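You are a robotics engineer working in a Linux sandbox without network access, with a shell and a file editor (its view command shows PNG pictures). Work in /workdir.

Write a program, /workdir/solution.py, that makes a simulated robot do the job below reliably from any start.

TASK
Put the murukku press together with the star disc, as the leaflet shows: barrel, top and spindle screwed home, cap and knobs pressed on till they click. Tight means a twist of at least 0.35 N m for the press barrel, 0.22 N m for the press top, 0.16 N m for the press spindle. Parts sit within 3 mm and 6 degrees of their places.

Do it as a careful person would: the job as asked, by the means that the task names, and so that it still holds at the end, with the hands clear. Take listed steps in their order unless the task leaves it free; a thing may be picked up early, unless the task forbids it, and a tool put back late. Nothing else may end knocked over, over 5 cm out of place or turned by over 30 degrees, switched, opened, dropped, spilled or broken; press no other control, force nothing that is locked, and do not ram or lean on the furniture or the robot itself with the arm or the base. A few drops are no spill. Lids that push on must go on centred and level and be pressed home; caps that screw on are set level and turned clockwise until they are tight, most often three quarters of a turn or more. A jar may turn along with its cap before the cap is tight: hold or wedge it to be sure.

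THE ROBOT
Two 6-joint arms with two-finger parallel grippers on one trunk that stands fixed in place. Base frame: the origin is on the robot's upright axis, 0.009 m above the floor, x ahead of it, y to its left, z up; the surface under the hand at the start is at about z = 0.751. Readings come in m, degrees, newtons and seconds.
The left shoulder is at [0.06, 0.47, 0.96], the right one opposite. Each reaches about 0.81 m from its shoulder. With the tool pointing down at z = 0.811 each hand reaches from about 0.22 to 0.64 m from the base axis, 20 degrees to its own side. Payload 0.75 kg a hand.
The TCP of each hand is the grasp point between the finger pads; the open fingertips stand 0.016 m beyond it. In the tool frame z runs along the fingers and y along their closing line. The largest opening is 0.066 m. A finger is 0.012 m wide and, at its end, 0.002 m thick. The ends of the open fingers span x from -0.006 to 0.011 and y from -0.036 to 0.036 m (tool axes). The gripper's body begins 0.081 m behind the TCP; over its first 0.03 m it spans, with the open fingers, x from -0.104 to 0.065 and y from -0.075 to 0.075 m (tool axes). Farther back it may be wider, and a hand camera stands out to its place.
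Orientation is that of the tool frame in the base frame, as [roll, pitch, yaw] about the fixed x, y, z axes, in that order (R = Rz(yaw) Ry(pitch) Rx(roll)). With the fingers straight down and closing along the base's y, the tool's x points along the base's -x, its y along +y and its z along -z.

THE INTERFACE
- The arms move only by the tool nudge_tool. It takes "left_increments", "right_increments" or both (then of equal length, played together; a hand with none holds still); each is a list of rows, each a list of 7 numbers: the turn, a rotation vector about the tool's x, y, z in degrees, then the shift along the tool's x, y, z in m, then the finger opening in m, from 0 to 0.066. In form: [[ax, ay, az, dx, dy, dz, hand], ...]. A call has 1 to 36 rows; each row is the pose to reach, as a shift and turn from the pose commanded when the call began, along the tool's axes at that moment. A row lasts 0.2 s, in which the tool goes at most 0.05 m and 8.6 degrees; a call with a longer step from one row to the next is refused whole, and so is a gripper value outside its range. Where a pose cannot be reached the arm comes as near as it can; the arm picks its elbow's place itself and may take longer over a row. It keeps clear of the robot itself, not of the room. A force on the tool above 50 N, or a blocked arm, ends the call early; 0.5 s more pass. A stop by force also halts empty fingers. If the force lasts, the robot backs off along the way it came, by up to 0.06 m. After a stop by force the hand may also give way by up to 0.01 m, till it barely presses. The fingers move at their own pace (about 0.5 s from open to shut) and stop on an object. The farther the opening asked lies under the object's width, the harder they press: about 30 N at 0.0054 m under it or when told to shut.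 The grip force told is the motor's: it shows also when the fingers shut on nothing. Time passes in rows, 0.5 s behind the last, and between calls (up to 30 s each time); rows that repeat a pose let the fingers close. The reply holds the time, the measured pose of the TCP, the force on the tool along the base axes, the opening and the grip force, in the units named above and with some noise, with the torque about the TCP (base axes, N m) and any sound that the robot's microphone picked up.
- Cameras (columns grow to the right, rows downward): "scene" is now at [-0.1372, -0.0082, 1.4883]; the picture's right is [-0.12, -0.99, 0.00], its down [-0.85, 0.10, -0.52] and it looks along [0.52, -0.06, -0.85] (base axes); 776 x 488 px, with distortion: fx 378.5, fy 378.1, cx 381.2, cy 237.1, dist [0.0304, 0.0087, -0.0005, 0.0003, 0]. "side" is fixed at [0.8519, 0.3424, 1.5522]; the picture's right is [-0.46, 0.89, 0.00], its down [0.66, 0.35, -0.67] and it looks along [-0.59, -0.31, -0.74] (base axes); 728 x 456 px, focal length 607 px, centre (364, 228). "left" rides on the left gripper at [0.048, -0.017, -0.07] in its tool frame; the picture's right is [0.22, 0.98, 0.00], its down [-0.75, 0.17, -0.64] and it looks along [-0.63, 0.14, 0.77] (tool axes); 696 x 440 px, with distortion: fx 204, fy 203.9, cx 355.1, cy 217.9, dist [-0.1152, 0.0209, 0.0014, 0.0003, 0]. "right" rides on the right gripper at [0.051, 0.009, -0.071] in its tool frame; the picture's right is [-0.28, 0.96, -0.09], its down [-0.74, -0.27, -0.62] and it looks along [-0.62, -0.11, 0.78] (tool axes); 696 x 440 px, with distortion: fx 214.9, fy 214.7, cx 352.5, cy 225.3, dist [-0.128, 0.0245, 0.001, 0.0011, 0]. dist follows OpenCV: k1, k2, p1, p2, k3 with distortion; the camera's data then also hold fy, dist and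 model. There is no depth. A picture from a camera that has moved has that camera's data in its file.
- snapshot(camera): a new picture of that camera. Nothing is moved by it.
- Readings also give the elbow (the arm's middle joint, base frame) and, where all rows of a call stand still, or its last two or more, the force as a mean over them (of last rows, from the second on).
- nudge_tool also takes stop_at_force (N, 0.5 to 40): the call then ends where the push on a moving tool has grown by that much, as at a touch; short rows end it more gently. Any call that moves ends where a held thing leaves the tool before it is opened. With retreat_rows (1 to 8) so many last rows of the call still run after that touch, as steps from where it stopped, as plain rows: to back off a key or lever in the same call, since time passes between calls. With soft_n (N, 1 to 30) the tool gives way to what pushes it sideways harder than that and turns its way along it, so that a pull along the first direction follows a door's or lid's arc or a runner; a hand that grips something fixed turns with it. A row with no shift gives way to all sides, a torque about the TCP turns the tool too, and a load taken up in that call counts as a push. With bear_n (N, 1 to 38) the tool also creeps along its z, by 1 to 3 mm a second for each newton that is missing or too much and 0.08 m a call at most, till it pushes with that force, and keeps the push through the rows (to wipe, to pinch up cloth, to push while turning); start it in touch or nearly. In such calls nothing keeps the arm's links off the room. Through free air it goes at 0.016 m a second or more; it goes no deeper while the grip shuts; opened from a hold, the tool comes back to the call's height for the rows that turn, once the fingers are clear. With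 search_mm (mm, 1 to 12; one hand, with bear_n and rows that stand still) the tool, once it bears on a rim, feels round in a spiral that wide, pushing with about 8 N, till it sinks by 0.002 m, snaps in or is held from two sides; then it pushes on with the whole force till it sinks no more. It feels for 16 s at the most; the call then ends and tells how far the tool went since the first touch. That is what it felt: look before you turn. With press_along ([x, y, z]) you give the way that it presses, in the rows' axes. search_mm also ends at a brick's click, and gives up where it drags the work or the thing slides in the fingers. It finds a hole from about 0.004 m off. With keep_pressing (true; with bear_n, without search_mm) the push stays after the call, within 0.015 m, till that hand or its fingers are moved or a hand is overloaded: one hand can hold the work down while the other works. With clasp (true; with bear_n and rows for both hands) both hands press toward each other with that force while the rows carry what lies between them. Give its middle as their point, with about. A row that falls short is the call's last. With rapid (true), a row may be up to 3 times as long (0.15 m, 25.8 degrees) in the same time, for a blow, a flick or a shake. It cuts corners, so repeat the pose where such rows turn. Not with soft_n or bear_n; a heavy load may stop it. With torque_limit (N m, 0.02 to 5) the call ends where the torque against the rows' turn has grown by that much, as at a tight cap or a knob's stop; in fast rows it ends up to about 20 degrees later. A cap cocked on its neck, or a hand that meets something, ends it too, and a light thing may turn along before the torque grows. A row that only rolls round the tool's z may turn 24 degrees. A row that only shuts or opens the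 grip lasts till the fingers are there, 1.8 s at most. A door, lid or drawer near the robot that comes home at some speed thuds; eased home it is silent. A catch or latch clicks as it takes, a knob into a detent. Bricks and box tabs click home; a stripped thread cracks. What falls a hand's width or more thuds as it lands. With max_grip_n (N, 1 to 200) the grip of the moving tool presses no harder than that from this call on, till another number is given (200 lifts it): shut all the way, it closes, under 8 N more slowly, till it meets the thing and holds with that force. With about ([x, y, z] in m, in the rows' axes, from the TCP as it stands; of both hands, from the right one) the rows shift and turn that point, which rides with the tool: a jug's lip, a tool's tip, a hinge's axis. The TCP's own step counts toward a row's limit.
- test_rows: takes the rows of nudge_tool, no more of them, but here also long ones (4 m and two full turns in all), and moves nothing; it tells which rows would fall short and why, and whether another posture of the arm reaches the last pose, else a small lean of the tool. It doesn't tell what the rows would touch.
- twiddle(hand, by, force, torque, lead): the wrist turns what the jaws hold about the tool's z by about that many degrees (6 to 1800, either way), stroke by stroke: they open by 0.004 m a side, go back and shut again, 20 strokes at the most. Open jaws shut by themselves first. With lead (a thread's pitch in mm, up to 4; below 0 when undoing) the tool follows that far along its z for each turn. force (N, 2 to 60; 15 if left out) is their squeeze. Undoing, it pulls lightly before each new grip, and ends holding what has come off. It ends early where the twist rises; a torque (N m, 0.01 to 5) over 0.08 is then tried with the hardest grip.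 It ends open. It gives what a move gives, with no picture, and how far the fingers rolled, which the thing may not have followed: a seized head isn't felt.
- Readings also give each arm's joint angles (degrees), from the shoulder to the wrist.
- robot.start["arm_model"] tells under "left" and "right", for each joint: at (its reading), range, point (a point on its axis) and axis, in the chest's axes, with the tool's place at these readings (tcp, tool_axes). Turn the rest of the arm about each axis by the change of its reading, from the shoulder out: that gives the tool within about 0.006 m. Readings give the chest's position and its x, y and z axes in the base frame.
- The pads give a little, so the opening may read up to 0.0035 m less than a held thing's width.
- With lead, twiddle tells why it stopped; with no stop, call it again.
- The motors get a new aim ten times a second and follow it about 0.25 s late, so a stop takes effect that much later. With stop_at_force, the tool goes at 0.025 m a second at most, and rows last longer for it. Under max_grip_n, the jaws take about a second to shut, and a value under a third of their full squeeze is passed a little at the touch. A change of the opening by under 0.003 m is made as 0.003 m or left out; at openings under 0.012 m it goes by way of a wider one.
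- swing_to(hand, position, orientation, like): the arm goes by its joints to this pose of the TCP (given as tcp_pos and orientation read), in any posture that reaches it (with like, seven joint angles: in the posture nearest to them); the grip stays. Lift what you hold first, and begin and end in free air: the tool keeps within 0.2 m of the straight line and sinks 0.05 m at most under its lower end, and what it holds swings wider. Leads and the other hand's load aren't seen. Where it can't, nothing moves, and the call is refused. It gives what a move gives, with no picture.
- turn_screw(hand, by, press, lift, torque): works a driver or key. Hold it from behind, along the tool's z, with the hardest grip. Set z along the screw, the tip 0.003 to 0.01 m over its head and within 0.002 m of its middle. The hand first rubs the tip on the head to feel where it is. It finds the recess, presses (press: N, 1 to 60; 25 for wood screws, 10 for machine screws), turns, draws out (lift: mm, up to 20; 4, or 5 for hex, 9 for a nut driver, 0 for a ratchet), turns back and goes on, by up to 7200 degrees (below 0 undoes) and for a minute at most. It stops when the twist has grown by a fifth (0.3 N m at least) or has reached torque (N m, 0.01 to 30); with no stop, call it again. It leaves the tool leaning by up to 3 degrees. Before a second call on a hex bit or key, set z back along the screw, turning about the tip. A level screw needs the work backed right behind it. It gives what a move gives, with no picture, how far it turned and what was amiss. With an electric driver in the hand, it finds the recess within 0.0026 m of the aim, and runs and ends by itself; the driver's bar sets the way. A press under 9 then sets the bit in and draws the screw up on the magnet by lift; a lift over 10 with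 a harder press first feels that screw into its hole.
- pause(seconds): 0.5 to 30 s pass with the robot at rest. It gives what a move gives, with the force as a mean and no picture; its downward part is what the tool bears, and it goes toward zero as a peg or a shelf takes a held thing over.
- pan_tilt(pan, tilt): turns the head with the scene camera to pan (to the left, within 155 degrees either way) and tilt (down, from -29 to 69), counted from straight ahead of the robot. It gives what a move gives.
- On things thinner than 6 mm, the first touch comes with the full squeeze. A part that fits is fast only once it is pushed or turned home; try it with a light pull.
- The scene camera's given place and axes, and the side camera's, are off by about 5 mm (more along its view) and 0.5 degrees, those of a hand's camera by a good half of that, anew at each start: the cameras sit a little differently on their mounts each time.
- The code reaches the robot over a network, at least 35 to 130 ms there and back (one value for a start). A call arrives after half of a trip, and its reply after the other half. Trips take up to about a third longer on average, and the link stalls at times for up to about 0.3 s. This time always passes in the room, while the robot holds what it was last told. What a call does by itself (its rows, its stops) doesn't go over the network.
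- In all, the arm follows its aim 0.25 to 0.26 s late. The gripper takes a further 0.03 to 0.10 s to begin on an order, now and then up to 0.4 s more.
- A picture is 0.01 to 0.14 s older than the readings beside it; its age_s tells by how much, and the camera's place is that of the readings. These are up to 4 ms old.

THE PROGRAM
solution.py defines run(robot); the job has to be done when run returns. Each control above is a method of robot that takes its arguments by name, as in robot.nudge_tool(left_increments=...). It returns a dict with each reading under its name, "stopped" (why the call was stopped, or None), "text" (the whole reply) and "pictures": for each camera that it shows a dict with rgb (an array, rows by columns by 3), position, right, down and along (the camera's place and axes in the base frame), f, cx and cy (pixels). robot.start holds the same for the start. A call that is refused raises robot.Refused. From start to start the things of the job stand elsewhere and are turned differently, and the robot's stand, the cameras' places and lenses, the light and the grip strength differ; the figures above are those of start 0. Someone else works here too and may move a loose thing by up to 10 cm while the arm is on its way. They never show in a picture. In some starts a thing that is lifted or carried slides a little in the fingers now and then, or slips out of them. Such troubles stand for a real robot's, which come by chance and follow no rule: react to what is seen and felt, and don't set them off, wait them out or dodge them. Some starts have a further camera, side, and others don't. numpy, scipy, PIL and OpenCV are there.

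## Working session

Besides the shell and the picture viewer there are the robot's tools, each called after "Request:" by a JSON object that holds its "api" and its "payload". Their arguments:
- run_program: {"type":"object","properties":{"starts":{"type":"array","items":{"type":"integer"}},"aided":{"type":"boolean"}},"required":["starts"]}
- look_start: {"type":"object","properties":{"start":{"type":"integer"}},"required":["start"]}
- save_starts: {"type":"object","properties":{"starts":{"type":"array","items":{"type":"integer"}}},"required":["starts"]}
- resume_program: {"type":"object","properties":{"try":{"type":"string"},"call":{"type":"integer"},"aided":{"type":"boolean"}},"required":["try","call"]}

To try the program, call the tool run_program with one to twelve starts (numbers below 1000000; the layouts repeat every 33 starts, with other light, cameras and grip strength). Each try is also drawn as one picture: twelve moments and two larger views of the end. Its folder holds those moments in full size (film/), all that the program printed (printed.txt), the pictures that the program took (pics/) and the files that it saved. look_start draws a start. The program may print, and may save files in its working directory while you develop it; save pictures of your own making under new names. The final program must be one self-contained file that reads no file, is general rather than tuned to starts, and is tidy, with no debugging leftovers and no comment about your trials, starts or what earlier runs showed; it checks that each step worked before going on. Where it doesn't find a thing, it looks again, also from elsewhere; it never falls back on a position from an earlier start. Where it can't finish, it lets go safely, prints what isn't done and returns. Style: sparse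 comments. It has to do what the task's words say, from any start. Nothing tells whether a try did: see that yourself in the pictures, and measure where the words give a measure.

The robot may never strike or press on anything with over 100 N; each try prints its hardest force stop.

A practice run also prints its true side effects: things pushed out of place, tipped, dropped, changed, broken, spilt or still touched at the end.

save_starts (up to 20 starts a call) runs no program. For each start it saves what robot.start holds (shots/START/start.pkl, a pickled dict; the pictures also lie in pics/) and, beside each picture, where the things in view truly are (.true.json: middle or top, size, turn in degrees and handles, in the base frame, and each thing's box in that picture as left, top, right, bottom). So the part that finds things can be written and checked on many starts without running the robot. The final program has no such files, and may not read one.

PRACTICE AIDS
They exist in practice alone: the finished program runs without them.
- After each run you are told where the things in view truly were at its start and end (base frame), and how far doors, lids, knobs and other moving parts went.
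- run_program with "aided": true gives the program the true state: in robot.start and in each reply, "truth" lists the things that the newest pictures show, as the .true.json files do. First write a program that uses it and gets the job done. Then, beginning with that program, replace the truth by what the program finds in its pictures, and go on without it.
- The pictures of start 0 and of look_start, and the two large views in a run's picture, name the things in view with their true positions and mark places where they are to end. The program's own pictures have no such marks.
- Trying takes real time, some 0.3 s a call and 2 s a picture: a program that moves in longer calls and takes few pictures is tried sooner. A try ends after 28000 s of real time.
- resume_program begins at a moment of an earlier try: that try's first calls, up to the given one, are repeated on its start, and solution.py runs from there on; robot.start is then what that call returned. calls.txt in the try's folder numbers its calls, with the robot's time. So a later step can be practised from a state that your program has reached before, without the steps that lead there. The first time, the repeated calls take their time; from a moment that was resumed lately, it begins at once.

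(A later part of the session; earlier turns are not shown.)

```bash
cd /workdir && cat src/60_grasp.py
```

```text
# ---------------------------------------------------------------- picking up and setting down

PAD = np.array([3, 0, 16]) * MM
LEANS = np.arange(-170, 181, 10) * DEG
# Where a part is gripped: height and width there, how far the fingertips reach past that point (mm), a penalty, and
# how far that point lies off the part's axis.
Hold = namedtuple('Hold', 'height width bite penalty x', defaults=[0, 0])
HOLDS = {'disc': [Hold(1.2, 47.5, 3.5), Hold(1.2, 47.5, -3, 6)],
         'barrel': [Hold(48, 50, 9), Hold(62, 50, 7, 1), Hold(28, 50, 7, 1)],
         'piston': [Hold(65, 20, 6), Hold(46, 14, 4, 3), Hold(4.5, 42.4, 3, 3)],
         'top': [Hold(27, 26, 4), Hold(8, 57.6, 5, 2)],
         'spindle': [Hold(55, 22, 4), Hold(36, 10.8, 3, 2)],
         'handle': [Hold(7.5, 21.8, 3), Hold(8.5, 21.8, 2, 1), Hold(4, 21.8, 3, 2)],
         'cap': [Hold(7, 17.6, 3), Hold(7, 17.6, 1.5, 1), Hold(3.5, 17.6, 2, 2)],
         'knob': [Hold(20.5, 22.8, 5), Hold(20.5, 22.8, 2.5, 1)]}
# These only serve to take a part to a better place.
MAKESHIFT_HOLDS = {'spindle': [Hold(24, 10.8, 3, 2), Hold(13, 10.8, 3, 3), Hold(68, 10.5, 3, 3)],
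                   'handle': [Hold(18, 6.8, 3, 3, PIN), Hold(18, 6.8, 3, 3, -PIN), Hold(4.3, 13.6, 2, 3, 22),
                              Hold(4.3, 13.6, 2, 3, -22)]}
BEST_LEAN = {'disc': 5 * DEG, 'piston': 10 * DEG, 'top': 25 * DEG, 'handle': 20 * DEG, 'cap': 25 * DEG}
Grasp = namedtuple('Grasp', 'cost thing arm hold tool opening', defaults=[np.inf] + 5 * [None])


def grasps(thing, hold, leans, spins):
    """Tool poses (leans, spins) at a part. The lean is between the fingers and the part's axis."""
    r = about(2, spins) @ about(1, -np.asarray(leans, float))[:, None] @ DOWN
    return thing.at @ pose((hold.x * X + hold.height * Z) * MM * thing.scale - r @ (PAD - hold.bite * MM * Z), r)


def opening_for(thing, hold, spare):
    return min((hold.width * thing.scale + spare) * MM, WIDE)


def grasp_costs(bench, arm, tools, opening, rises, **options):
    roll = tools[..., 2, 1]
    sane = (axis_of(tools)[..., 2] < 0.2) & (abs(roll) < 0.55)
    costs = np.full(sane.shape, np.inf)
    costs[sane] = bench.cost(arm, tools[sane], opening, rises, **options) + 8 * roll[sane] ** 2
    return costs


def plan_grasp(bench, thing, onward, skip=(), more_holds=()):
    """The best grasp; onward(arm, hold) tells for each lean what it costs to go on with it."""
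    best = Grasp()
    for hold in (*HOLDS[thing.kind], *more_holds):
        across_bar = thing.kind == 'handle' and abs(hold.x) < PIN
        tools = grasps(thing, hold, LEANS, np.arange(0, 360, 180 if across_bar else 15) * DEG)
        tried = sum(5 * np.exp(-(((tools - g.tool) * [1.6, 1.6, 1.6, 60]) ** 2).sum((2, 3))) for g in bench.snags)
        for arm in bench.bot.arms:
            for spare, penalty in ((14, 0), (9, 0.5), (5, 1.5)):
                rest = onward(arm, hold) + hold.penalty + penalty
                some = rest < best.cost
                if some.any():
                    opening = opening_for(thing, hold, spare)
                    costs = grasp_costs(bench, arm, tools[some], opening, (0, 0.012, 0.028, 0.045), thing=thing, skip=skip)
                    costs += (rest[:, None] + tried)[some]
                    if costs.min() < best.cost:
                        best = Grasp(costs.min(), thing, arm, hold, tools[some].reshape(-1, 4, 4)[costs.argmin()], opening)
    return best


def likeliest(guesses, views, shift, tilt, others):
    """The guess that the views bear out best once it is fitted, and how well; the first, unturned, wins a near tie."""
    scores, fits = zip(*(scan([guess], views, shift, tilt * (k > 0), others) for k, guess in enumerate(guesses[:1] + guesses)))
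    best = np.argmax(scores * np.interp(np.arange(len(fits)), [0, 1, 2], [1.09, 1.04, 1]))
    note('   likeliest', best, scores[0], scores[best], scores[-1], (fits[best][0].middle - guesses[0].middle) / MM)
    return fits[best][0], scores[best]


def crossing(thing, views, others):
    """A held thing too small to show its distance and tilt: where the second view sees it on the first's line of sight."""
    sight, steps = unit(thing.middle - pos(views[0].pose)), grid(*[np.arange(-5, 5.1, 0.25)] * 2)
    for view, way in zip(views, (np.cross(sight, Y), sight)):
        shifts = steps @ [way, 0.6 * Y] * MM
        scores = thing.agreement([view], others, [pose(shifts)], 1.2) - 0.012 * norm(steps) ** 2
        fit = thing.moved(shifted(thing.at, shifts[scores.argmax()])).fitted(views[:1], 0.7 * MM, others=others, growth=0.04)
        thing = thing.moved(shifted(thing.at, fit.middle - thing.middle))
    return thing, thing.agreement(views, others)


def back_off(bench, grasp, snagged):
    """Leaves the part where it is. A grasp that has snagged is shunned from then on."""
    grasp.arm.grip(grasp.opening)
    grasp.arm.move(shifted(grasp.tool, 0.045 * Z))
    bench.snags += [grasp] * int(snagged)
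    return False


def pick_up(bench, grasp):
    """Tells if the part was lifted; if it lay otherwise than was thought, another grasp is needed."""
    cost, thing, arm, hold, tool, opening = grasp
    bench.park(arm.other)
    arm.grip(opening + 0.01)
    bench.go(arm, arm.solve(shifted(tool, 0.045 * Z), arm.solve(tool)[4]))
    others, views, seen = [t for t in bench.solids if t is not thing], [], thing
    tilt = 0 if thing.kind != 'handle' and np.sin(thing.tilt) < 0.02 else np.array([1.5, 1.5, 5]) * DEG
    for rise in (0.022, 0.005):
        views.append(arm.look())
        guesses = [seen] + [seen.flipped()] * (thing.kind in ('barrel', 'spindle', 'knob'))
        seen, score = likeliest(guesses, views, np.array([4, 4, 0.3]) * MM, tilt, others)
        target, gone = seen.at @ inverse(thing.at) @ tool, score < 0.16
        bench.loose = [t for t in bench.loose if t in others] + [seen] * (not gone)
        if (gone or norm(seen.middle - thing.middle) > 4 * MM or axis_of(seen.at) @ axis_of(thing.at) < 0.98
                or bench.cost(arm, target[None], opening, (0, 0.012), seen)[0] > 1.5 * cost + 1.5):
            return back_off(bench, grasp, gone)
        arm.asked = opening
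        arm.move(shifted(target, rise * Z))
    if hold.bite < 0:
        # A flat part is taken with the fingertips on the ground.
        target = shifted(target, (hold.bite - 2.5) * MM * Z)
    for _ in range(5):
        if arm.creep(target, pos(target), 0.7 * MM, 0.7 * MM) or arm.force[2] > 14:
            break
    note('   at', step_between(target, arm.at)[:3] / MM, arm.force[2])
    if norm(pos(arm.at) - pos(target)) > 4.5 * MM:
        return back_off(bench, grasp, True)
    held = seen.moved(inverse(arm.at) @ seen.at)
    gripped = held.point(hold.height, hold.x)
    squared = turn(np.cross(axis_of(held.at), unit(axis_of(held.at) * [1, 0, 1])))
    held = held.moved(shifted(turned(held.at, squared, gripped), -gripped * Y))
    if hold.bite < 0:
        arm.send([arm.relaxed() + arm.bending(arm.q, np.r_[-5 * Z, 0, 0, 0])] * 2)
        arm.grip(0, 12)
    misfit = arm.grip(0) - opening_for(thing, hold, -1)
    note('   grip', misfit / MM)
    if abs(misfit) > 3 * MM:
        return back_off(bench, grasp, True)
    bench.loose.remove(seen)
    arm.load, arm.hold = held, hold
    arm.move(shifted(target, 0.045 * Z), 0.007)
    if not arm.holding:
        raise Trouble('it slipped out of the fingers')
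    return True


def place_for(bench, arm, at, rises, arc=0):
    """The tool pose that puts the load at this pose, turned about its own axis as suits the arm best."""
    tools = at @ pose(r=about(2, np.arange(0, 360, 7.5) * DEG)) @ inverse(arm.load.at)
    costs = with_arc(grasp_costs(bench, arm, tools, opening_for(arm.load, arm.hold, 8), rises), arc // 7.5)
    if not np.isfinite(costs.min()):
        raise Trouble('it is held so that it cannot be put in place')
    return tools[costs.argmin()]


def with_arc(costs, steps):
    """Costs over a full turn of spins, raised where the hand can't go on clockwise for so many steps."""
    return costs + sum(np.minimum(np.roll(costs, k + 1, -1), 4) for k in range(int(steps))) / max(steps, 1)


def free_spots(bench, thing, margin=8 * MM):
    """Level places where the thing has room, the best first."""
    spots = apply(bench.front, grid(np.arange(0.045, 0.27, 0.015), np.arange(-0.42, 0.42, 0.015), [0]))
    rim = spots[:, None] + (thing.extent + 4 * MM) * about(2, np.arange(12) * 30 * DEG)[..., 0]
    spots[:, 2] = bench.ground(spots)
    spots = spots[np.ptp(bench.ground(rim), axis=1) == 0]
    room = np.min([norm((spots - t.middle)[:, :2]) - norm((t.skin() - t.middle)[:, :2]).max()
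                   for t in bench.solids if t is not thing]
                  + [(spots - pos(bench.card)) @ axis_of(bench.card), 0.02 - bench.astray(spots),
                     (spots - pos(bench.front)) @ rot(bench.front)[:, 0]], 0) - thing.extent
    merit = np.minimum(room, 0.035) - 0.06 * norm(spots - pos(bench.press[0].at))
    chosen = []
    for k in np.argsort(-merit):
        if room[k] > margin and all(norm(spots[k] - spot) > 0.07 for spot in chosen):
            chosen.append(spots[k])
    return chosen


def ways_to_rest(thing, spot):
    tilts = [0] if thing.kind == 'handle' else [84] if thing.kind == 'spindle' else LOOKS[thing.kind][1][:2]
    return [t.moved(shifted(t.at, spot)) for t in resting(thing.kind, thing.scale, tilts, 45 * DEG)]


def set_down(bench, arm, rest):
    tool = place_for(bench, arm, shifted(rest.at, MM * Z), (0, 0.02, 0.04))
    bench.park(arm.other)
    bench.go(arm, arm.solve(shifted(tool, 0.04 * Z), arm.solve(tool)[4]), arm.load)
    arm.move(shifted(tool, 0.006 * Z))
    arm.move(shifted(tool, -0.002 * Z), 0.002)
    if arm.holding:
        bench.loose.append(arm.load.moved(shifted(tool, -MM * Z) @ arm.load.at))
    arm.grip(arm.opening + 0.009)
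    arm.load = None
    arm.move(shifted(tool, 0.04 * Z), 0.006)


def put_aside(bench, arm):
    """Sets the load down wherever that can be done, if need be close to other things or from a little way up."""
    for lift, margin in product(np.array([0, 4, 9, 25]) * MM, (8 * MM, -arm.load.extent / 2)):
        for spot in free_spots(bench, arm.load, margin):
            for rest in ways_to_rest(arm.load, spot + lift * Z):
                if bench.distance(rest.skin() + 6 * MM * Z).min() > 4 * MM:
                    try:
                        place_for(bench, arm, shifted(rest.at, MM * Z), (0, 0.02, 0.04))
                    except Trouble:
                        continue
                    return set_down(bench, arm, rest)
    raise Trouble('there is no room to set it down')


def plan_shift(bench, thing, onward):
    """A grasp and a place to rest the thing, from where it can be taken as it has to be."""
    best, spins = (np.inf, None, None), np.arange(0, 360, 15) * DEG
    for spot in free_spots(bench, thing)[:10]:
        for rest in ways_to_rest(thing, spot):
            @cache
            def lowering(arm, hold, rest=rest):
                return grasp_costs(bench, arm, grasps(rest, hold, LEANS, spins), opening_for(thing, hold, 9),
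                                   (0, 0.02, 0.045), skip=[thing]).min(1)

            first = plan_grasp(bench, thing, lowering, more_holds=MAKESHIFT_HOLDS.get(thing.kind, ()))
            if first.cost < best[0]:
                total = first.cost + plan_grasp(bench, rest, onward, [thing]).cost
                if total < best[0]:
                    best = total, first, rest
        if best[0] < 12:
            break
    return best
```

```bash
cd /workdir && cat src/65_postures.py src/80_run.py
```

```text
# ---------------------------------------------------------------- postures at the press

STRIDE = 7.5


def watch(bench, arm, point, dip=22 * DEG):
    """Takes the hand's camera to a clear view of the point, across the other camera's. Tells if there is one."""
    heading, slope, roll, aside, far = grid(np.arange(0, 360, 15) * DEG, dip + np.array([-12, 0, 12, 26]) * DEG,
                                            np.arange(-180, 180, 30) * DEG, np.array([15, 35, 55]) * DEG,
                                            [0.13, 0.155, 0.185, 0.23]).T
    sight = about(2, heading) @ about(1, slope)
    r = sight @ about(0, roll) @ about(1, 90 * DEG + aside)
    eyes = point - far[:, None] * sight[..., 0]
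    tools = pose(eyes - r @ pos(arm.eye.pose), r)
    q = arm.solve(tools)
    other_sight = point - pos(arm.other.at @ arm.other.eye.pose)
    alike = np.cos(heading - heading_of(other_sight)) ** 2
    if arm.other.load and arm.other.load.kind == 'cap':
        # From the side, a finger would hide it.
        alike = (sight[..., 0] @ unit(other_sight)) ** 2 + 3 * (sight[..., 0] @ rot(arm.other.at)[:, 1]) ** 2
    marks = np.array([point] + [apply(t.at, t.height * Z) for t in bench.placed[-1:]])[:, None] + grid(*[[-0.022, 0, 0.022]] * 3)
    shown = arm.eye.shows(apply(inverse(tools), marks.reshape(-1, 3))).mean(1)
    cost = 25 * far + 2 * abs(slope - dip) + 3 * alike - 5 * shown + 0.15 * norm(q - arm.q)
    usable = np.flatnonzero(arm.slack(q) > 2 * DEG)
    balls, radii = arm.other.balls(arm.other.q[None], WIDE)
    arm.grip(WIDE)
    for some in np.array_split(usable[np.argsort(cost[usable])], len(usable) // 150 + 1):
        for k in some[bench.gaps(arm, q[some], WIDE).min(1) > 0.014]:
            line = np.linspace(point, eyes[k], 20)[4:]
            if (norm(line[:, None] - balls[0]) > radii).all() and bench.distance(line, bench.press).min() > 0:
                try:
                    bench.route(arm, q[k], leeway=2 * MM)
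                except Trouble:
                    continue
                bench.go(arm, q[k])
                note('   watch', arm.name, far[k], slope[k] / DEG, roll[k] / DEG, aside[k] / DEG, alike[k], shown[k])
                return True
    return False


def sight_press(bench, views, others):
    """Finds the press anew. Returns the views, each moved so that it agrees with the press's upper parts."""
    group = [thing for thing in bench.press if thing.kind not in ('disc', 'piston', 'cap', 'knob')][-3:]
    turning = 3 * DEG * Z * (group[-1].kind == 'handle')
    fits = [fit_together(group, views, np.array([3, 3, 0]) * MM, turning, (2, 2, 1), others)]
    scores = [group_agreement(fits[0], views, others)]
    for spread, enough in ((3, 0.42), (7, 0.3), (14, 0.25)):
        if max(scores) < enough:
            fits.append(scan(group, views, spread * MM * (X + Y), turning * spread / 2, others)[1])
            scores.append(group_agreement(fits[-1], views, others) - 1.5 * norm(fits[-1][-1].middle - group[-1].middle))
    found, bench.lost = fits[np.argmax(scores)], max(scores) < 0.13
    if bench.lost:
        raise Trouble('the press is not where it was')
    bench.press = [t.moved(found[-1].at @ inverse(group[-1].at) @ t.at) for t in bench.press]
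    shifts = [fit_together(found[-2:], [v], MM, 0, (1.5, 1, 1), others)[-1].middle - found[-1].middle for v in views]
    note('   press', scores[0], max(scores), len(scores), (found[-1].middle - group[-1].middle)[:2] / MM, norm(np.array(shifts)) / MM)
    return [view.relative(pose(shift)) for view, shift in zip(views, shifts)]


def plan_strokes(bench, part, ledge, opening):
    """The arm that can turn the part best with its fingertips just over a ledge, and the tool poses of its clockwise
    stroke, from the part's foot."""
    best = (-np.inf,)
    for arm in bench.bot.arms:
        for lean in np.arange(0, 61, 6) * DEG:
            tools = grasps(part.moved(pose(pos(part.at))), Hold(ledge, 0, 3), [lean], -np.arange(0, 360, STRIDE) * DEG)[0]
            tools = shifted(tools, (part.point(ledge + 3.5)[2] - apply(tools[0], FINGER[0])[:, 2].min()) * Z)
            q, costs = arm.solve(tools, 1), bench.cost(arm, tools, opening, (0, 0.012), wrist=1)
            good = np.isfinite(costs) & (arm.slack(q) > 3 * DEG) & (abs(q - np.roll(q, 1, 0)).max(1) < 24 * DEG)
            runs, count = ndimage.label(np.tile(good, 2))
            if count:
                run = np.flatnonzero(runs == np.bincount(runs)[1:].argmax() + 1) % len(good)
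                merit = 3 * min(len(run) * STRIDE, 60) + len(run) * STRIDE - 1.5 * lean / DEG
                if merit > best[0] and len(run) > 4:
                    best = merit, arm, shifted(tools[run], -pos(part.at)), lean
    if len(best) == 1:
        raise Trouble('no hand can turn it')
    note('  strokes', best[1].name, len(best[2]) * 7.5, best[3] / DEG)
    return best[1:3]


def plan_touch(bench, paths):
    """An arm and the tool poses, all turned alike, that lead its shut fingertips along one of these paths."""
    lean, yaw = grid(np.arange(0, 51, 10), np.arange(-90, 91, 30)).T * DEG
    best = (np.inf,)
    for arm in bench.bot.arms:
        for path in paths:
            r = about(2, heading_of(path[0] - arm.shoulder)) @ about(1, -lean) @ about(2, yaw) @ DOWN
            tools = pose(path[:, None] - r @ PAD, r)
            costs = 4 * lean + abs(yaw) + np.max([bench.cost(arm, t, 0, (0.004, 0.025)) for t in tools[::9]], 0)
            if costs.min() < best[0]:
                best = costs.min(), arm, tools[:, costs.argmin()]
    if len(best) == 1:
        raise Trouble('no fingertip can reach it')
    return best[1:]


def plan_pinch(bench, point):
    """An arm and a level tool pose with one fingertip over this point and the other under it."""
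    heading, roll = grid(np.arange(0, 360, 10), [-90, 90]).T * DEG
    r = about(2, heading) @ about(1, 90 * DEG) @ about(2, roll)
    tools = pose(point - r @ (PAD - 1.5 * MM * Z), r)
    costs = np.array([sum(bench.cost(arm, tools @ pose(-back * Z), WIDE, [0], wrist=arm.solve(tools)[:, 4])
                          for back in (0, 0.015, 0.035)) for arm in bench.bot.arms])
    if not np.isfinite(costs.min()):
        raise Trouble('no hand can squeeze it on')
    side, k = np.unravel_index(costs.argmin(), costs.shape)
    return bench.bot.arms[side], tools[k]


def come_down(bench, arm, tool, opening, rise=0.02, wrist=None):
    bench.park(arm.other)
    arm.grip(opening)
    bench.go(arm, arm.solve(shifted(tool, rise * Z), arm.solve(tool, wrist)[4]))


def draw_back(arm, opening, far=0.024):
    """Lets go and lifts the hand, or backs it out if one finger lies under the other."""
    arm.grip(opening)
    arm.load = None
    path = arm.line_to(shifted(arm.at, far * (Z if abs(arm.at[2, 1]) < 0.9 else -axis_of(arm.at))), 0.006)
    arm.follow(path, 1)
    arm.swing(path[-1])


def free_hands(bench):
    """Lifts the hands off whatever they touch, sets a load down and parks them."""
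    for arm in sorted(bench.bot.arms, key=lambda arm: arm.asked == 0):
        near = bench.gaps(arm, arm.q[None], arm.opening, arm.load).min() < 0.012
        if arm.load and arm.holding:
            arm.follow(arm.line_to(shifted(arm.at, near * (0.015 + arm.load.height) * Z), 0.006))
            arm.anchor()
            bench.park(arm.other)
            put_aside(bench, arm)
        else:
            draw_back(arm, arm.opening + 0.01 * arm.holding, 0.04 * near)
    for arm in sorted(bench.bot.arms, key=lambda arm: -bench.distance(pos(arm.at)[None])[0]):
        bench.park(arm)


def run(robot):
    bench = Bench(Bot(robot))
    try:
        survey(bench)
        for kind in STEPS:
            Fitting(bench, kind).carry_out()
        print('The press is put together.', *bench.doubts)
    except Trouble as trouble:
        print(f'Stopped: {trouble}. Not done:', ', '.join(STEPS[max(len(bench.press) - 1, 0):]))
        with suppress(Trouble):
            free_hands(bench)
```

```bash
cd /workdir && cat src/70_fitting.py
```

```text
# ---------------------------------------------------------------- fitting a part

# The part that each goes on, and the heights on it (mm) where its foot enters, is let go and ends.
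Seat = namedtuple('Seat', 'under entry rest home')
SEATS = {'disc': Seat('stand', 76, 82, 64.6), 'barrel': Seat('stand', 76, 72.8, 66.3), 'piston': Seat('barrel', 75, 25, 0),
         'top': Seat('barrel', 75, 69.2, 63.3), 'spindle': Seat('top', 34.3, 29.6, 9.9),
         'handle': Seat('spindle', 81, 70.6, 61), 'cap': Seat('spindle', 81, 75.3, 74.8), 'knob': Seat('handle', 24, 9, 8.5)}
# A thread's pitch, the height over which the part is gripped and its width there (mm), the twist when tight (N m), and
# how hard and in what steps the hand bears down (N): the fingertips find a ledge on all but the spindle.
Thread = namedtuple('Thread', 'pitch ledge width tight push ramp')
THREADS = {'barrel': Thread(2, 17, 50, 0.35, 34, 4.2), 'top': Thread(2, 16, 26, 0.22, 34, 4.2),
           'spindle': Thread(4.9, 49.5, 22, 0.16, 12, 0.65)}


class Fitting:
    """One part's way from the table to its place on the press."""

    def __init__(self, bench, kind):
        self.bench, self.bot, self.kind, self.seat = bench, bench.bot, kind, SEATS[kind]
        self.arm, self.part, self.twist, self.x, self.misses, self.rounds = None, None, 0, 0, 0, 0
        self.arc, self.dip = 75 * (kind == 'spindle'), (58 if kind == 'disc' else 22) * DEG
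        self.rises = np.linspace(0, max(self.seat.entry - self.seat.rest, 0) + 24, 3) * MM
        self.onward = cache(self.onward)
        if kind == 'knob':
            away_from = next((t.middle for t in bench.press if t.kind == 'knob'), 0 * X)
            self.x = max((PIN, -PIN), key=lambda x: norm(bench.part('handle').point(0, x) - away_from))

    def spot(self, height):
        return self.bench.part(self.seat.under).point(height, self.x)

    def offset(self, part):
        """How far the part's foot is off the axis, and how high, in mm."""
        off = (pos(part.at) - self.spot(0)) / MM / self.bench.scale
        return norm(off[:2]), off[2]

    @property
    def carried(self):
        if not self.arm.holding:
            raise Trouble('it slipped out of the fingers')
        return self.arm.load.moved(self.arm.at @ self.arm.load.at)

    def onward(self, arm, hold):
        there = Thing(self.kind, pose(self.spot(self.seat.rest)), self.bench.scale)
        costs = grasp_costs(self.bench, arm, grasps(there, hold, LEANS, np.arange(0, 360, 15) * DEG),
                            opening_for(there, hold, 8), self.rises)
        return with_arc(costs, self.arc // 15).min(1) + 1.3 * abs(LEANS - BEST_LEAN.get(self.kind, 40 * DEG))

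    def fetch(self):
        bench = self.bench
        for _ in range(8):
            for arm in self.bot.arms:
                bench.park(arm)
            if self.misses < 2 and not any(t.kind == self.kind for t in bench.loose):
                search(bench)
            things = [t for t in bench.loose if t.kind == self.kind]
            if not things:
                self.misses += 1
                raise Trouble('it is not to be seen')
            grasp, rest = min((plan_grasp(bench, t, self.onward) for t in things), key=lambda g: g.cost), None
            if grasp.cost > 18:
                cost, first, place = min((plan_shift(bench, t, self.onward) for t in things), key=lambda plan: plan[0])
                if cost + 6 < grasp.cost:
                    grasp, rest = first, place
            if not grasp.arm:
                bench.loose, self.misses = [t for t in bench.loose if t not in things], self.misses + 1
                raise Trouble('no hand can take hold of it')
            note('  grasp', grasp.cost, grasp.arm.name, grasp.hold[:3], np.arccos(-axis_of(grasp.tool) @ axis_of(grasp.thing.at)) / DEG, bool(rest))
            self.arm = grasp.arm
            if pick_up(bench, grasp):
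                if not rest:
                    return
                set_down(bench, self.arm, rest)
            elif len(bench.snags) % 3 == 2 and bench.snags[-1] is grasp:
                bench.loose = [t for t in bench.loose if t.kind != self.kind]
        raise Trouble('it could not be picked up')

    def views(self, others):
        views = [arm.look() for arm in self.bot.arms if norm(pos(arm.at) - self.spot(self.seat.entry)) < 0.22]
        if not views:
            raise Trouble('no camera gets a view of the press')
        return sight_press(self.bench, views, others)

    def sight_load(self, widely=False):
        """Finds anew how the load sits in the fingers, as seen against its seat."""
        arm, load = self.arm, self.arm.load
        views = [view.relative(arm.at) for view in self.views([self.carried])]
        press = [thing.moved(inverse(arm.at) @ thing.at) for thing in self.bench.press]
        if self.kind == 'cap':
            hovering = self.offset(self.carried)[1] > self.seat.entry + 2
            load, score = crossing(load, sorted(views, key=lambda view: view.chain is not arm)[:1 + hovering], press)
        else:
            slips = np.array([0, -11, 11, -23, 23, -36, 36] if widely else [0]) * DEG
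            guesses = [load.moved(turned(load.at, about(1, slip), load.point(arm.hold.height))) for slip in slips]
            load, score = likeliest(guesses, views, 2.5 * MM, np.array([1.5, 2.5, 1.5]) * (1 + widely) * DEG, press)
        if score < 0.16:
            raise Trouble('it is not seen in the fingers')
        arm.load = load
        note('  load', self.bot.robot.n, (pos(self.carried.at) - self.spot(self.seat.entry)) / MM, self.carried.tilt / DEG)

    def aimed(self, height):
        """The tool pose, near the present one, that holds the load upright at this height over its seat."""
        r = uprighting(axis_of(self.carried.at)) @ rot(self.arm.at)
        return pose(self.spot(height) - r @ pos(self.arm.load.at), r)

    def offer(self):
        """Brings the load over its seat, with the other hand looking on."""
        bench, arm = self.bench, self.arm
        for _ in range(3):
            bench.park(arm.other)
            tool = place_for(bench, arm, pose(self.spot(self.seat.rest)), self.rises, self.arc)
            bench.go(arm, arm.solve(shifted(tool, self.rises[-1] * Z), arm.solve(tool)[4]), arm.load)
            arm.plans = list(self.first_stroke(tool))
            bench.placed = [self.carried, arm.load.moved(tool @ arm.load.at)]
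            watch(bench, arm.other, self.spot(self.seat.entry + 8))
            bench.placed = []
            self.sight_load(widely=True)
            if self.carried.tilt < 7 * DEG:
                return
        raise Trouble('it keeps slipping in the fingers')

    def lowest(self):
        """How low the load may be taken; the disc and the piston go as far as the fingers can follow."""
        if self.kind not in ('disc', 'piston'):
            return self.seat.rest - 2.5
        heights = np.arange(self.seat.rest + 5, self.seat.home, -0.5)
        fingers = apply(np.array([self.aimed(h) for h in heights]), hand_balls(self.arm.opening + 6 * MM)[:, :3])
        room = self.bench.part(self.seat.under).distance(fingers).min(1)
        return heights[np.minimum.accumulate(room) > 2.5 * MM].min(initial=heights[0])

    def lower(self, aside):
        """Lets the load down into its seat. Tells if it went in."""
        arm, entry, lowest = self.arm, self.seat.entry, self.lowest()
        hover = max(entry + 2.8, lowest)
        if self.offset(self.carried)[1] < entry:
            arm.move(shifted(arm.at, (self.spot(hover + 4) - pos(self.carried.at)) * Z), 0.006)
        arm.move(self.aimed(hover + 4), 0.006)
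        self.sight_load()
        ok = arm.settle(shifted(self.aimed(hover), aside), self.spot(hover), 10, up=1.4 * MM)
        note('  settled', ok, (pos(self.carried.at) - self.spot(entry)) / MM)
        if self.kind == 'disc':
            return self.offset(self.carried)[0] < 0.9
        bias, stalls, height = arm.bias, 0, self.offset(self.carried)[1]
        while stalls < 6 and height > lowest + 1.5:
            goal = max(height - (2.5 if height > entry - 4 else 6), lowest)
            arm.creep(shifted(self.aimed(goal), aside), self.spot(goal))
            height, before = self.offset(self.carried)[1], height
            stalls = 0 if before - height > 0.5 else stalls + (1 if height > entry + 1.2 else 3)
            note('    down', (pos(self.carried.at) - self.spot(entry)) / MM, arm.force[2])
        arm.bias = bias
        self.sight_load()
        return self.seated()

    def seated(self):
        """Tells if the load is in its seat. The spindle's thread may catch at its very tip."""
        (off, height), (_, entry, rest, _) = self.offset(self.carried), self.seat
        highest = entry + 1.5 if self.kind == 'spindle' else rest + min(2.2, 0.55 * (entry - rest))
        return height < highest and off < 2.6 + 0.3 * max(entry - height - 2.5, 0)

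    def first_stroke(self, tool):
        """The postures of a clockwise turn from this tool pose, as far as the arm gets."""
        path = self.arm.solve(turned(tool, about(2, -np.arange(0, self.arc + 1, STRIDE) * DEG), self.spot(0)), self.arm.q[4])
        good = (self.arm.slack(path) > 0) & (abs(np.diff(path, axis=0, prepend=path[:1])).max(1) < 30 * DEG)
        good &= self.bench.gaps(self.arm, path, self.arm.opening + 0.01).min(1) > 2 * MM
        return path[:max(np.cumprod(good).sum(), 1)]

    def insert(self):
        arm = self.arm
        self.offer()
        self.bot.heard = ''
        for reach, heading in [(0, 0), (0, 0), (0.9, 0), (0.9, 120), (0.9, 240), (1.7, 60), (1.7, 180), (1.7, 300)]:
            if self.lower(reach * MM * about(2, heading * DEG)[:, 0]):
                break
        else:
            raise Trouble('it does not go in')
        if self.arc:
            arm.follow(self.first_stroke(self.aimed(self.offset(self.carried)[1] - 4)))
        if self.kind == 'cap':
            self.push(40)
        self.part, self.bench.placed = self.carried, [self.carried]
        draw_back(arm, arm.opening + (0.006 if self.kind == 'piston' else 0.011))
        self.inspect()

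    def inspect(self):
        """Finds how the part sits on the press."""
        (_, entry, rest, home), height = self.seat, self.offset(self.part)[1]
        heights = [np.clip(height, home, entry)] if self.kind in THREADS else sorted({home, min(rest, entry), height})
        upright = uprighting(axis_of(self.part.at)) @ rot(self.part.at)
        guesses = [self.part.moved(pose(self.spot(height), upright)) for height in heights]
        views = self.views(guesses[:1])
        guesses = [self.part.moved(pose(self.spot(height), about(2, yaw * DEG) @ upright))
                   for height, yaw in grid(heights, range(0, 180 if self.kind == 'handle' else 1, 12))]
        part, score = likeliest(guesses, views, np.array([0.7, 0.7, 3]) * MM, np.array([1.5, 1.5, 4]) * DEG, self.bench.press)
        note('  INSPECT', self.bot.robot.n, self.offset(part)[0], self.offset(part)[1] - self.seat.home, part.tilt / DEG, score)
        # The empty stand has rims like the disc's, but not its colour.
        empty = self.kind == 'disc' and miscolour(part, [max(views, key=lambda v: unit(pos(v.pose) - part.middle)[2])]) > 0.1
        if empty or score < (0.25 if self.kind in ('barrel', 'top') else 0.16):
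            raise Trouble('it is not seen on the press')
        self.part, self.bench.placed = part, [part]

    @property
    def home(self):
        off, height = self.offset(self.part)
        return off < 2.2 and -4 < height - self.seat.home < 2.2 and self.part.tilt < 5 * DEG

    def push(self, most):
        """Presses down ever harder till it clicks; off the axis, a little inward and clockwise, so the press stays put."""
        arm = self.arm
        aim, q, start = arm.aim, arm.q, pos(arm.at)
        inward = (self.bench.press[0].middle - self.spot(0)) * [1, 1, 0] / (PIN * MM)
        way = 0.2 * inward + 0.1 * np.cross(Z, inward) + 0.12 * unit((start - arm.shoulder) * [1, 1, 0]) - Z
        for asked in [*np.arange(3, min(most, 36), 4), most]:
            drift = (pos(arm.at) - start) * [1, 1, 0]
            note('    push', asked, (pos(arm.at) - start) / MM, arm.force[2], self.bot.heard)
            if 'snap' in self.bot.heard or norm(drift) > 6 * MM or (start - pos(arm.at))[2] > 6 * MM:
                break
            if arm.send([aim + arm.bending(q, np.r_[asked * way - 0.8 * drift / MM, 0, 0, 0])] * 3):
                break
        arm.follow([q])

    def clear(self):
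        """Parks both arms, the one farther from the press first."""
        for arm in sorted(self.bot.arms, key=lambda arm: arm is self.arm):
            self.bench.park(arm)

    def look_again(self):
        watch(self.bench, self.arm.other, self.spot(self.seat.entry), self.dip)
        self.inspect()

    def take_hold(self, tool, width, opening):
        """Grips the part, higher up if the fingers meet its ledge. Returns how much higher, in mm."""
        for lift in (0, 2.5, 5, 7.5):
            target = shifted(tool, lift * MM * Z)
            self.arm.move(target)
            self.arm.settle(target, pos(target), 3, across=0.6 * MM, up=MM)
            if abs(self.arm.grip(0) - width + MM) < 3 * MM:
                return lift
            self.arm.grip(opening)
        raise Trouble('the fingers did not close on it')

    def screw(self):
        """Turns the part, stroke by stroke, down its thread. Returns the twist that it took in the end."""
        bench, (pitch, ledge, width, tight, *_), home = self.bench, THREADS[self.kind], self.seat.home
        width, height = width * MM * bench.scale, self.offset(self.part)[1]
        opening, rise = min(width + 0.014, WIDE), self.part.height - ledge * MM + 0.01
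        self.clear()
        arm, stroke = self.arm, _ = plan_strokes(bench, self.part, ledge, opening)
        # The twist is read true only with the wrist in the plane of the arm.
        aside = np.cross(axis_of(stroke), unit(self.spot(0) - arm.shoulder))[:, 2]
        probe = np.argmin(abs(aside[1:-1]) - 1e-4 * np.arange(len(stroke) - 2))
        lead, counted, limit, best, tries, snug = pitch * STRIDE / 360, height, tight + 0.05, 0, 0, False
        for number in range(60):
            to_go = int((min(height, counted + 1) - home) / lead)
            ending = snug or to_go < probe + 8
            last = probe if ending else min(len(stroke) - 1, to_go)
            first = last if snug else max(last - max(to_go, 10), 0)
            start = shifted(stroke[first], self.spot(height))
            if number:
                back = np.linspace(done, first, abs(done - first) + 1).round().astype(int)
                arm.track(arm.solve(shifted(stroke[back], self.spot(height + 4)), 1), 0)
            else:
                come_down(bench, arm, start, opening, rise, 1)
            lift = self.take_hold(start, width, opening)
            height, counted = height + lift, counted + lift
            sunk = lead * np.arange(last - first + 1)
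            path = arm.solve(shifted(stroke[first:last + 1], self.spot(height) - sunk[:, None] * MM * Z), 1)
            stopped = not snug and arm.follow(path, 2, 4, torque_limit=limit)
            reached = norm(path - arm.q).argmin()
            height, counted, done = height - sunk[reached], min(counted, height) - 0.7 * sunk[reached], first + reached
            note('  stroke', self.bot.robot.n, height + sunk[reached] - home, reached, last - first, step_between(arm.tool(path[reached]), arm.at)[:3] / MM, arm.twist(self.spot(0)), arm.opening / MM, stopped and self.bot.reply['stopped'][:30])
            due = snug or ending and not stopped and (min(height, counted + 1) < home - 0.3 or arm.twist(self.spot(0)) > 0.13)
            twist = self.tighten(tight + 0.17) if due else 0
            best, tries = max(best, twist), tries + (twist > min(tight - 0.03, 0.2))
            if twist > tight + 0.17 - 0.04 * tries or tries > 3 or counted < home - 1 - 1.5 * pitch:
                break
            snug, limit = stopped and height < home + 1.5, limit + 0.07 * stopped
            arm.grip(opening)
            arm.anchor()
            part = self.part.moved(pose(self.spot(max(height, home))))
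            views = self.views([part])
            part = part.moved(pose(self.spot(max(height, home))))
            self.part = part.fitted(views, np.array([0.1, 0.1, 2]) * MM, others=bench.press)
            height = np.clip(self.offset(self.part)[1], home, self.seat.entry)
        draw_back(arm, opening, rise)
        self.part = self.part.moved(pose(self.spot(max(height, home))))
        bench.placed = [self.part]
        note('  TIGHT', twist)
        return best

    def tighten(self, wanted):
        """Twists the gripped part, bearing down harder while the stand turns along. Returns the twist that it took."""
        *_, most, ramp = THREADS[self.kind]
        arm, foot, start, twists, push = self.arm, self.spot(0), self.arm.at, [0, 0], most / 3
        ahead = arm.relaxed() - arm.q
        for step in range(16):
            tool = turned(start, about(2, -1.25 * step * DEG), foot)
            drift = pos(arm.at) - pos(tool)
            q = arm.solve(shifted(tool, max(drift[2], -6 * MM) * Z), 1)
            force = -push * Z - 0.5 * drift * [1, 1, 0] / MM
            if arm.send([q + ahead + arm.bending(q, np.r_[force, 0, 0, 0])] * 4):
                break
            twists.append(arm.twist(foot))
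            note('    twist', step, arm.twist(foot), push, arm.force, (step_between(start, arm.at) / np.r_[[MM] * 3, [DEG] * 3])[[0, 1, 2, 5]])
            if min(twists[-2:]) > wanted or step > 3 and max(twists[-3:]) < 0.12:
                break
            push = min(push + min(ramp * (twists[-1] < twists[-2] + 0.1), 0.6 * (38 - norm(arm.force))), most)
        arm.send([arm.q + ahead] * 2)
        self.bench.press = [t.moved(shifted(t.at, drift * [1, 1, 0])) for t in self.bench.press]
        return sorted(twists)[-2]

    def drop_handle(self):
        """Pushes the bar round with a fingertip, so that the handle drops once it matches the hexagon."""
        angles = heading_of(rot(self.part.at)[:, 0]) + np.linspace(50, -50, 46) * DEG
        self.clear()
        self.bench.placed = []
        paths = [self.spot(self.seat.rest + 3.5) + 0.026 * self.bench.scale * about(2, angles + end)[..., 0] for end in (0, np.pi)]
        arm, tools = self.arm, _ = plan_touch(self.bench, paths)
        self.bench.placed = [self.part]
        come_down(self.bench, arm, tools[0], 0)
        arm.move(tools[0], 0.005)
        arm.settle(tools[0], pos(tools[0]), 3, across=MM, up=0.7 * MM)
        arm.follow(arm.solve(tools, arm.q[4]))
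        draw_back(arm, 0)
        arm.grip(WIDE)
        self.look_again()

    def press_on(self, most=0):
        """Presses on the part's top with shut fingertips, or else rubs it lightly round to free it from a rim."""
        self.clear()
        top = apply(self.part.at, self.part.height * Z)
        arm, (tool,) = self.arm, _ = plan_touch(self.bench, [top[None]])
        corners = apply(tool, np.vstack([FINGER[0], FINGER[0] * [1, -1, 1]]))
        tool = shifted(tool, top - corners[corners[:, 2] < corners[:, 2].min() + 0.3 * MM].mean(0))
        come_down(self.bench, arm, tool, 0)
        arm.move(shifted(tool, 0.004 * Z), 0.005)
        arm.settle(shifted(tool, 0.003 * Z), pos(tool), 4, across=0.6 * MM)
        arm.move(shifted(tool, -0.002 * Z), 0.002)
        if most:
            self.push(most)
        else:
            circle = 5 * MM * about(2, np.arange(0, 720, 30) * DEG)[..., 0] - 0.003 * Z
            arm.follow(arm.solve(shifted(tool, circle), arm.q[4]), 1, 3)
        draw_back(arm, 0)
        arm.grip(WIDE)
        self.look_again()

    def pinch(self):
        """Squeezes the knob onto the bar between the fingers; a push from above would lever the cap off."""
        self.clear()
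        arm, tool = self.arm, _ = plan_pinch(self.bench, (self.spot(0) + self.part.point(31)) / 2)
        arm.grip(WIDE)
        self.bench.go(arm, arm.solve(tool @ pose(-0.035 * Z), arm.solve(tool)[4]))
        arm.move(tool)
        arm.settle(tool, pos(tool), 3, across=0.8 * MM, up=MM)
        arm.grip(0)
        arm.send([arm.aim] * 4)
        note('  pinch', arm.name, step_between(tool, arm.at)[:3] / MM, arm.opening / MM / self.bench.scale, self.bot.heard)
        draw_back(arm, WIDE, 0.035)
        self.look_again()

    def fasten(self):
        if self.kind in THREADS:
            if not self.home or self.twist < THREADS[self.kind].tight:
                self.twist, self.rounds = self.screw(), self.rounds + 1
                self.look_again()
            if self.twist < THREADS[self.kind].tight:
                if self.rounds < 2 or not self.home:
                    raise Trouble('it is not tight')
                self.bench.doubts.append(f'The {self.kind} is home, but was not felt to be tight.')
        elif self.kind == 'handle' and not self.home:
            self.drop_handle()
        elif self.kind in ('cap', 'knob') and 'snap' not in self.bot.heard:
            self.rounds += 1
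            if self.kind == 'knob' and self.rounds % 3:
                self.pinch()
            else:
                self.press_on(min(38 + 6 * self.rounds, 60) if self.kind == 'cap' else 44)
            if 'snap' not in self.bot.heard:
                raise Trouble('it did not click')
        elif not self.home:
            self.press_on()
        if not self.home:
            raise Trouble('it does not sit in its place')

    def lodged(self):
        if self.offset(self.carried)[0] < 3:
            with suppress(Trouble):
                self.sight_load(widely=True)
                return self.carried.tilt < 6 * DEG and self.seated()
        return False

    def recover(self):
        """Frees the hands and finds out where the part has got to."""
        bench, arm = self.bench, self.arm
        if arm and arm.load and (not arm.holding or self.lodged()):
            part, arm.load = arm.load.moved(arm.at @ arm.load.at), None
            self.part = part if self.offset(part)[0] < 30 else None
        free_hands(bench)
        if bench.lost:
            search(bench)
        if self.part:
            bench.placed = [self.part.moved(pose(self.spot(min(self.offset(self.part)[1], self.seat.entry)), rot(self.part.at)))]
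            for arm in self.bot.arms:
                watch(bench, arm, self.spot(self.seat.entry), self.dip)
            try:
                self.inspect()
            except Trouble:
                self.part = self.part if bench.lost or self.twist else None
            self.clear()
        if bench.lost:
            raise Trouble('the press is not to be seen')
        if self.part and (self.part.tilt > 6 * DEG or self.offset(self.part)[0] > 3) and self.kind != 'disc':
            bench.loose.append(self.part)
            self.part = None
        bench.placed = [self.part] if self.part else []

    def carry_out(self):
        for attempt in range(7):
            try:
                if attempt:
                    self.recover()
                if not self.part:
                    self.fetch()
                    self.insert()
                self.fasten()
                break
            except Trouble as trouble:
                print(f'{self.kind}: {trouble}')
                note('TROUBLE', self.bot.robot.n, trouble)
        else:
            raise Trouble(f'the {self.kind} could not be fitted')
        yaw = heading_of(rot(self.part.at)[:, 0])
        height = (self.offset(self.part)[1] + self.seat.home) / 2
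        self.bench.press.append(self.part.moved(pose(self.spot(height), about(2, yaw))))
        self.bench.placed, self.bench.snags = [], []
        self.clear()
        if self.kind == 'knob' and 'pop' in self.bot.heard:
            cap = Fitting(self.bench, 'cap')
            cap.part, self.bot.heard = self.bench.part('cap'), ''
            self.bench.press.remove(cap.part)
            cap.carry_out()
```

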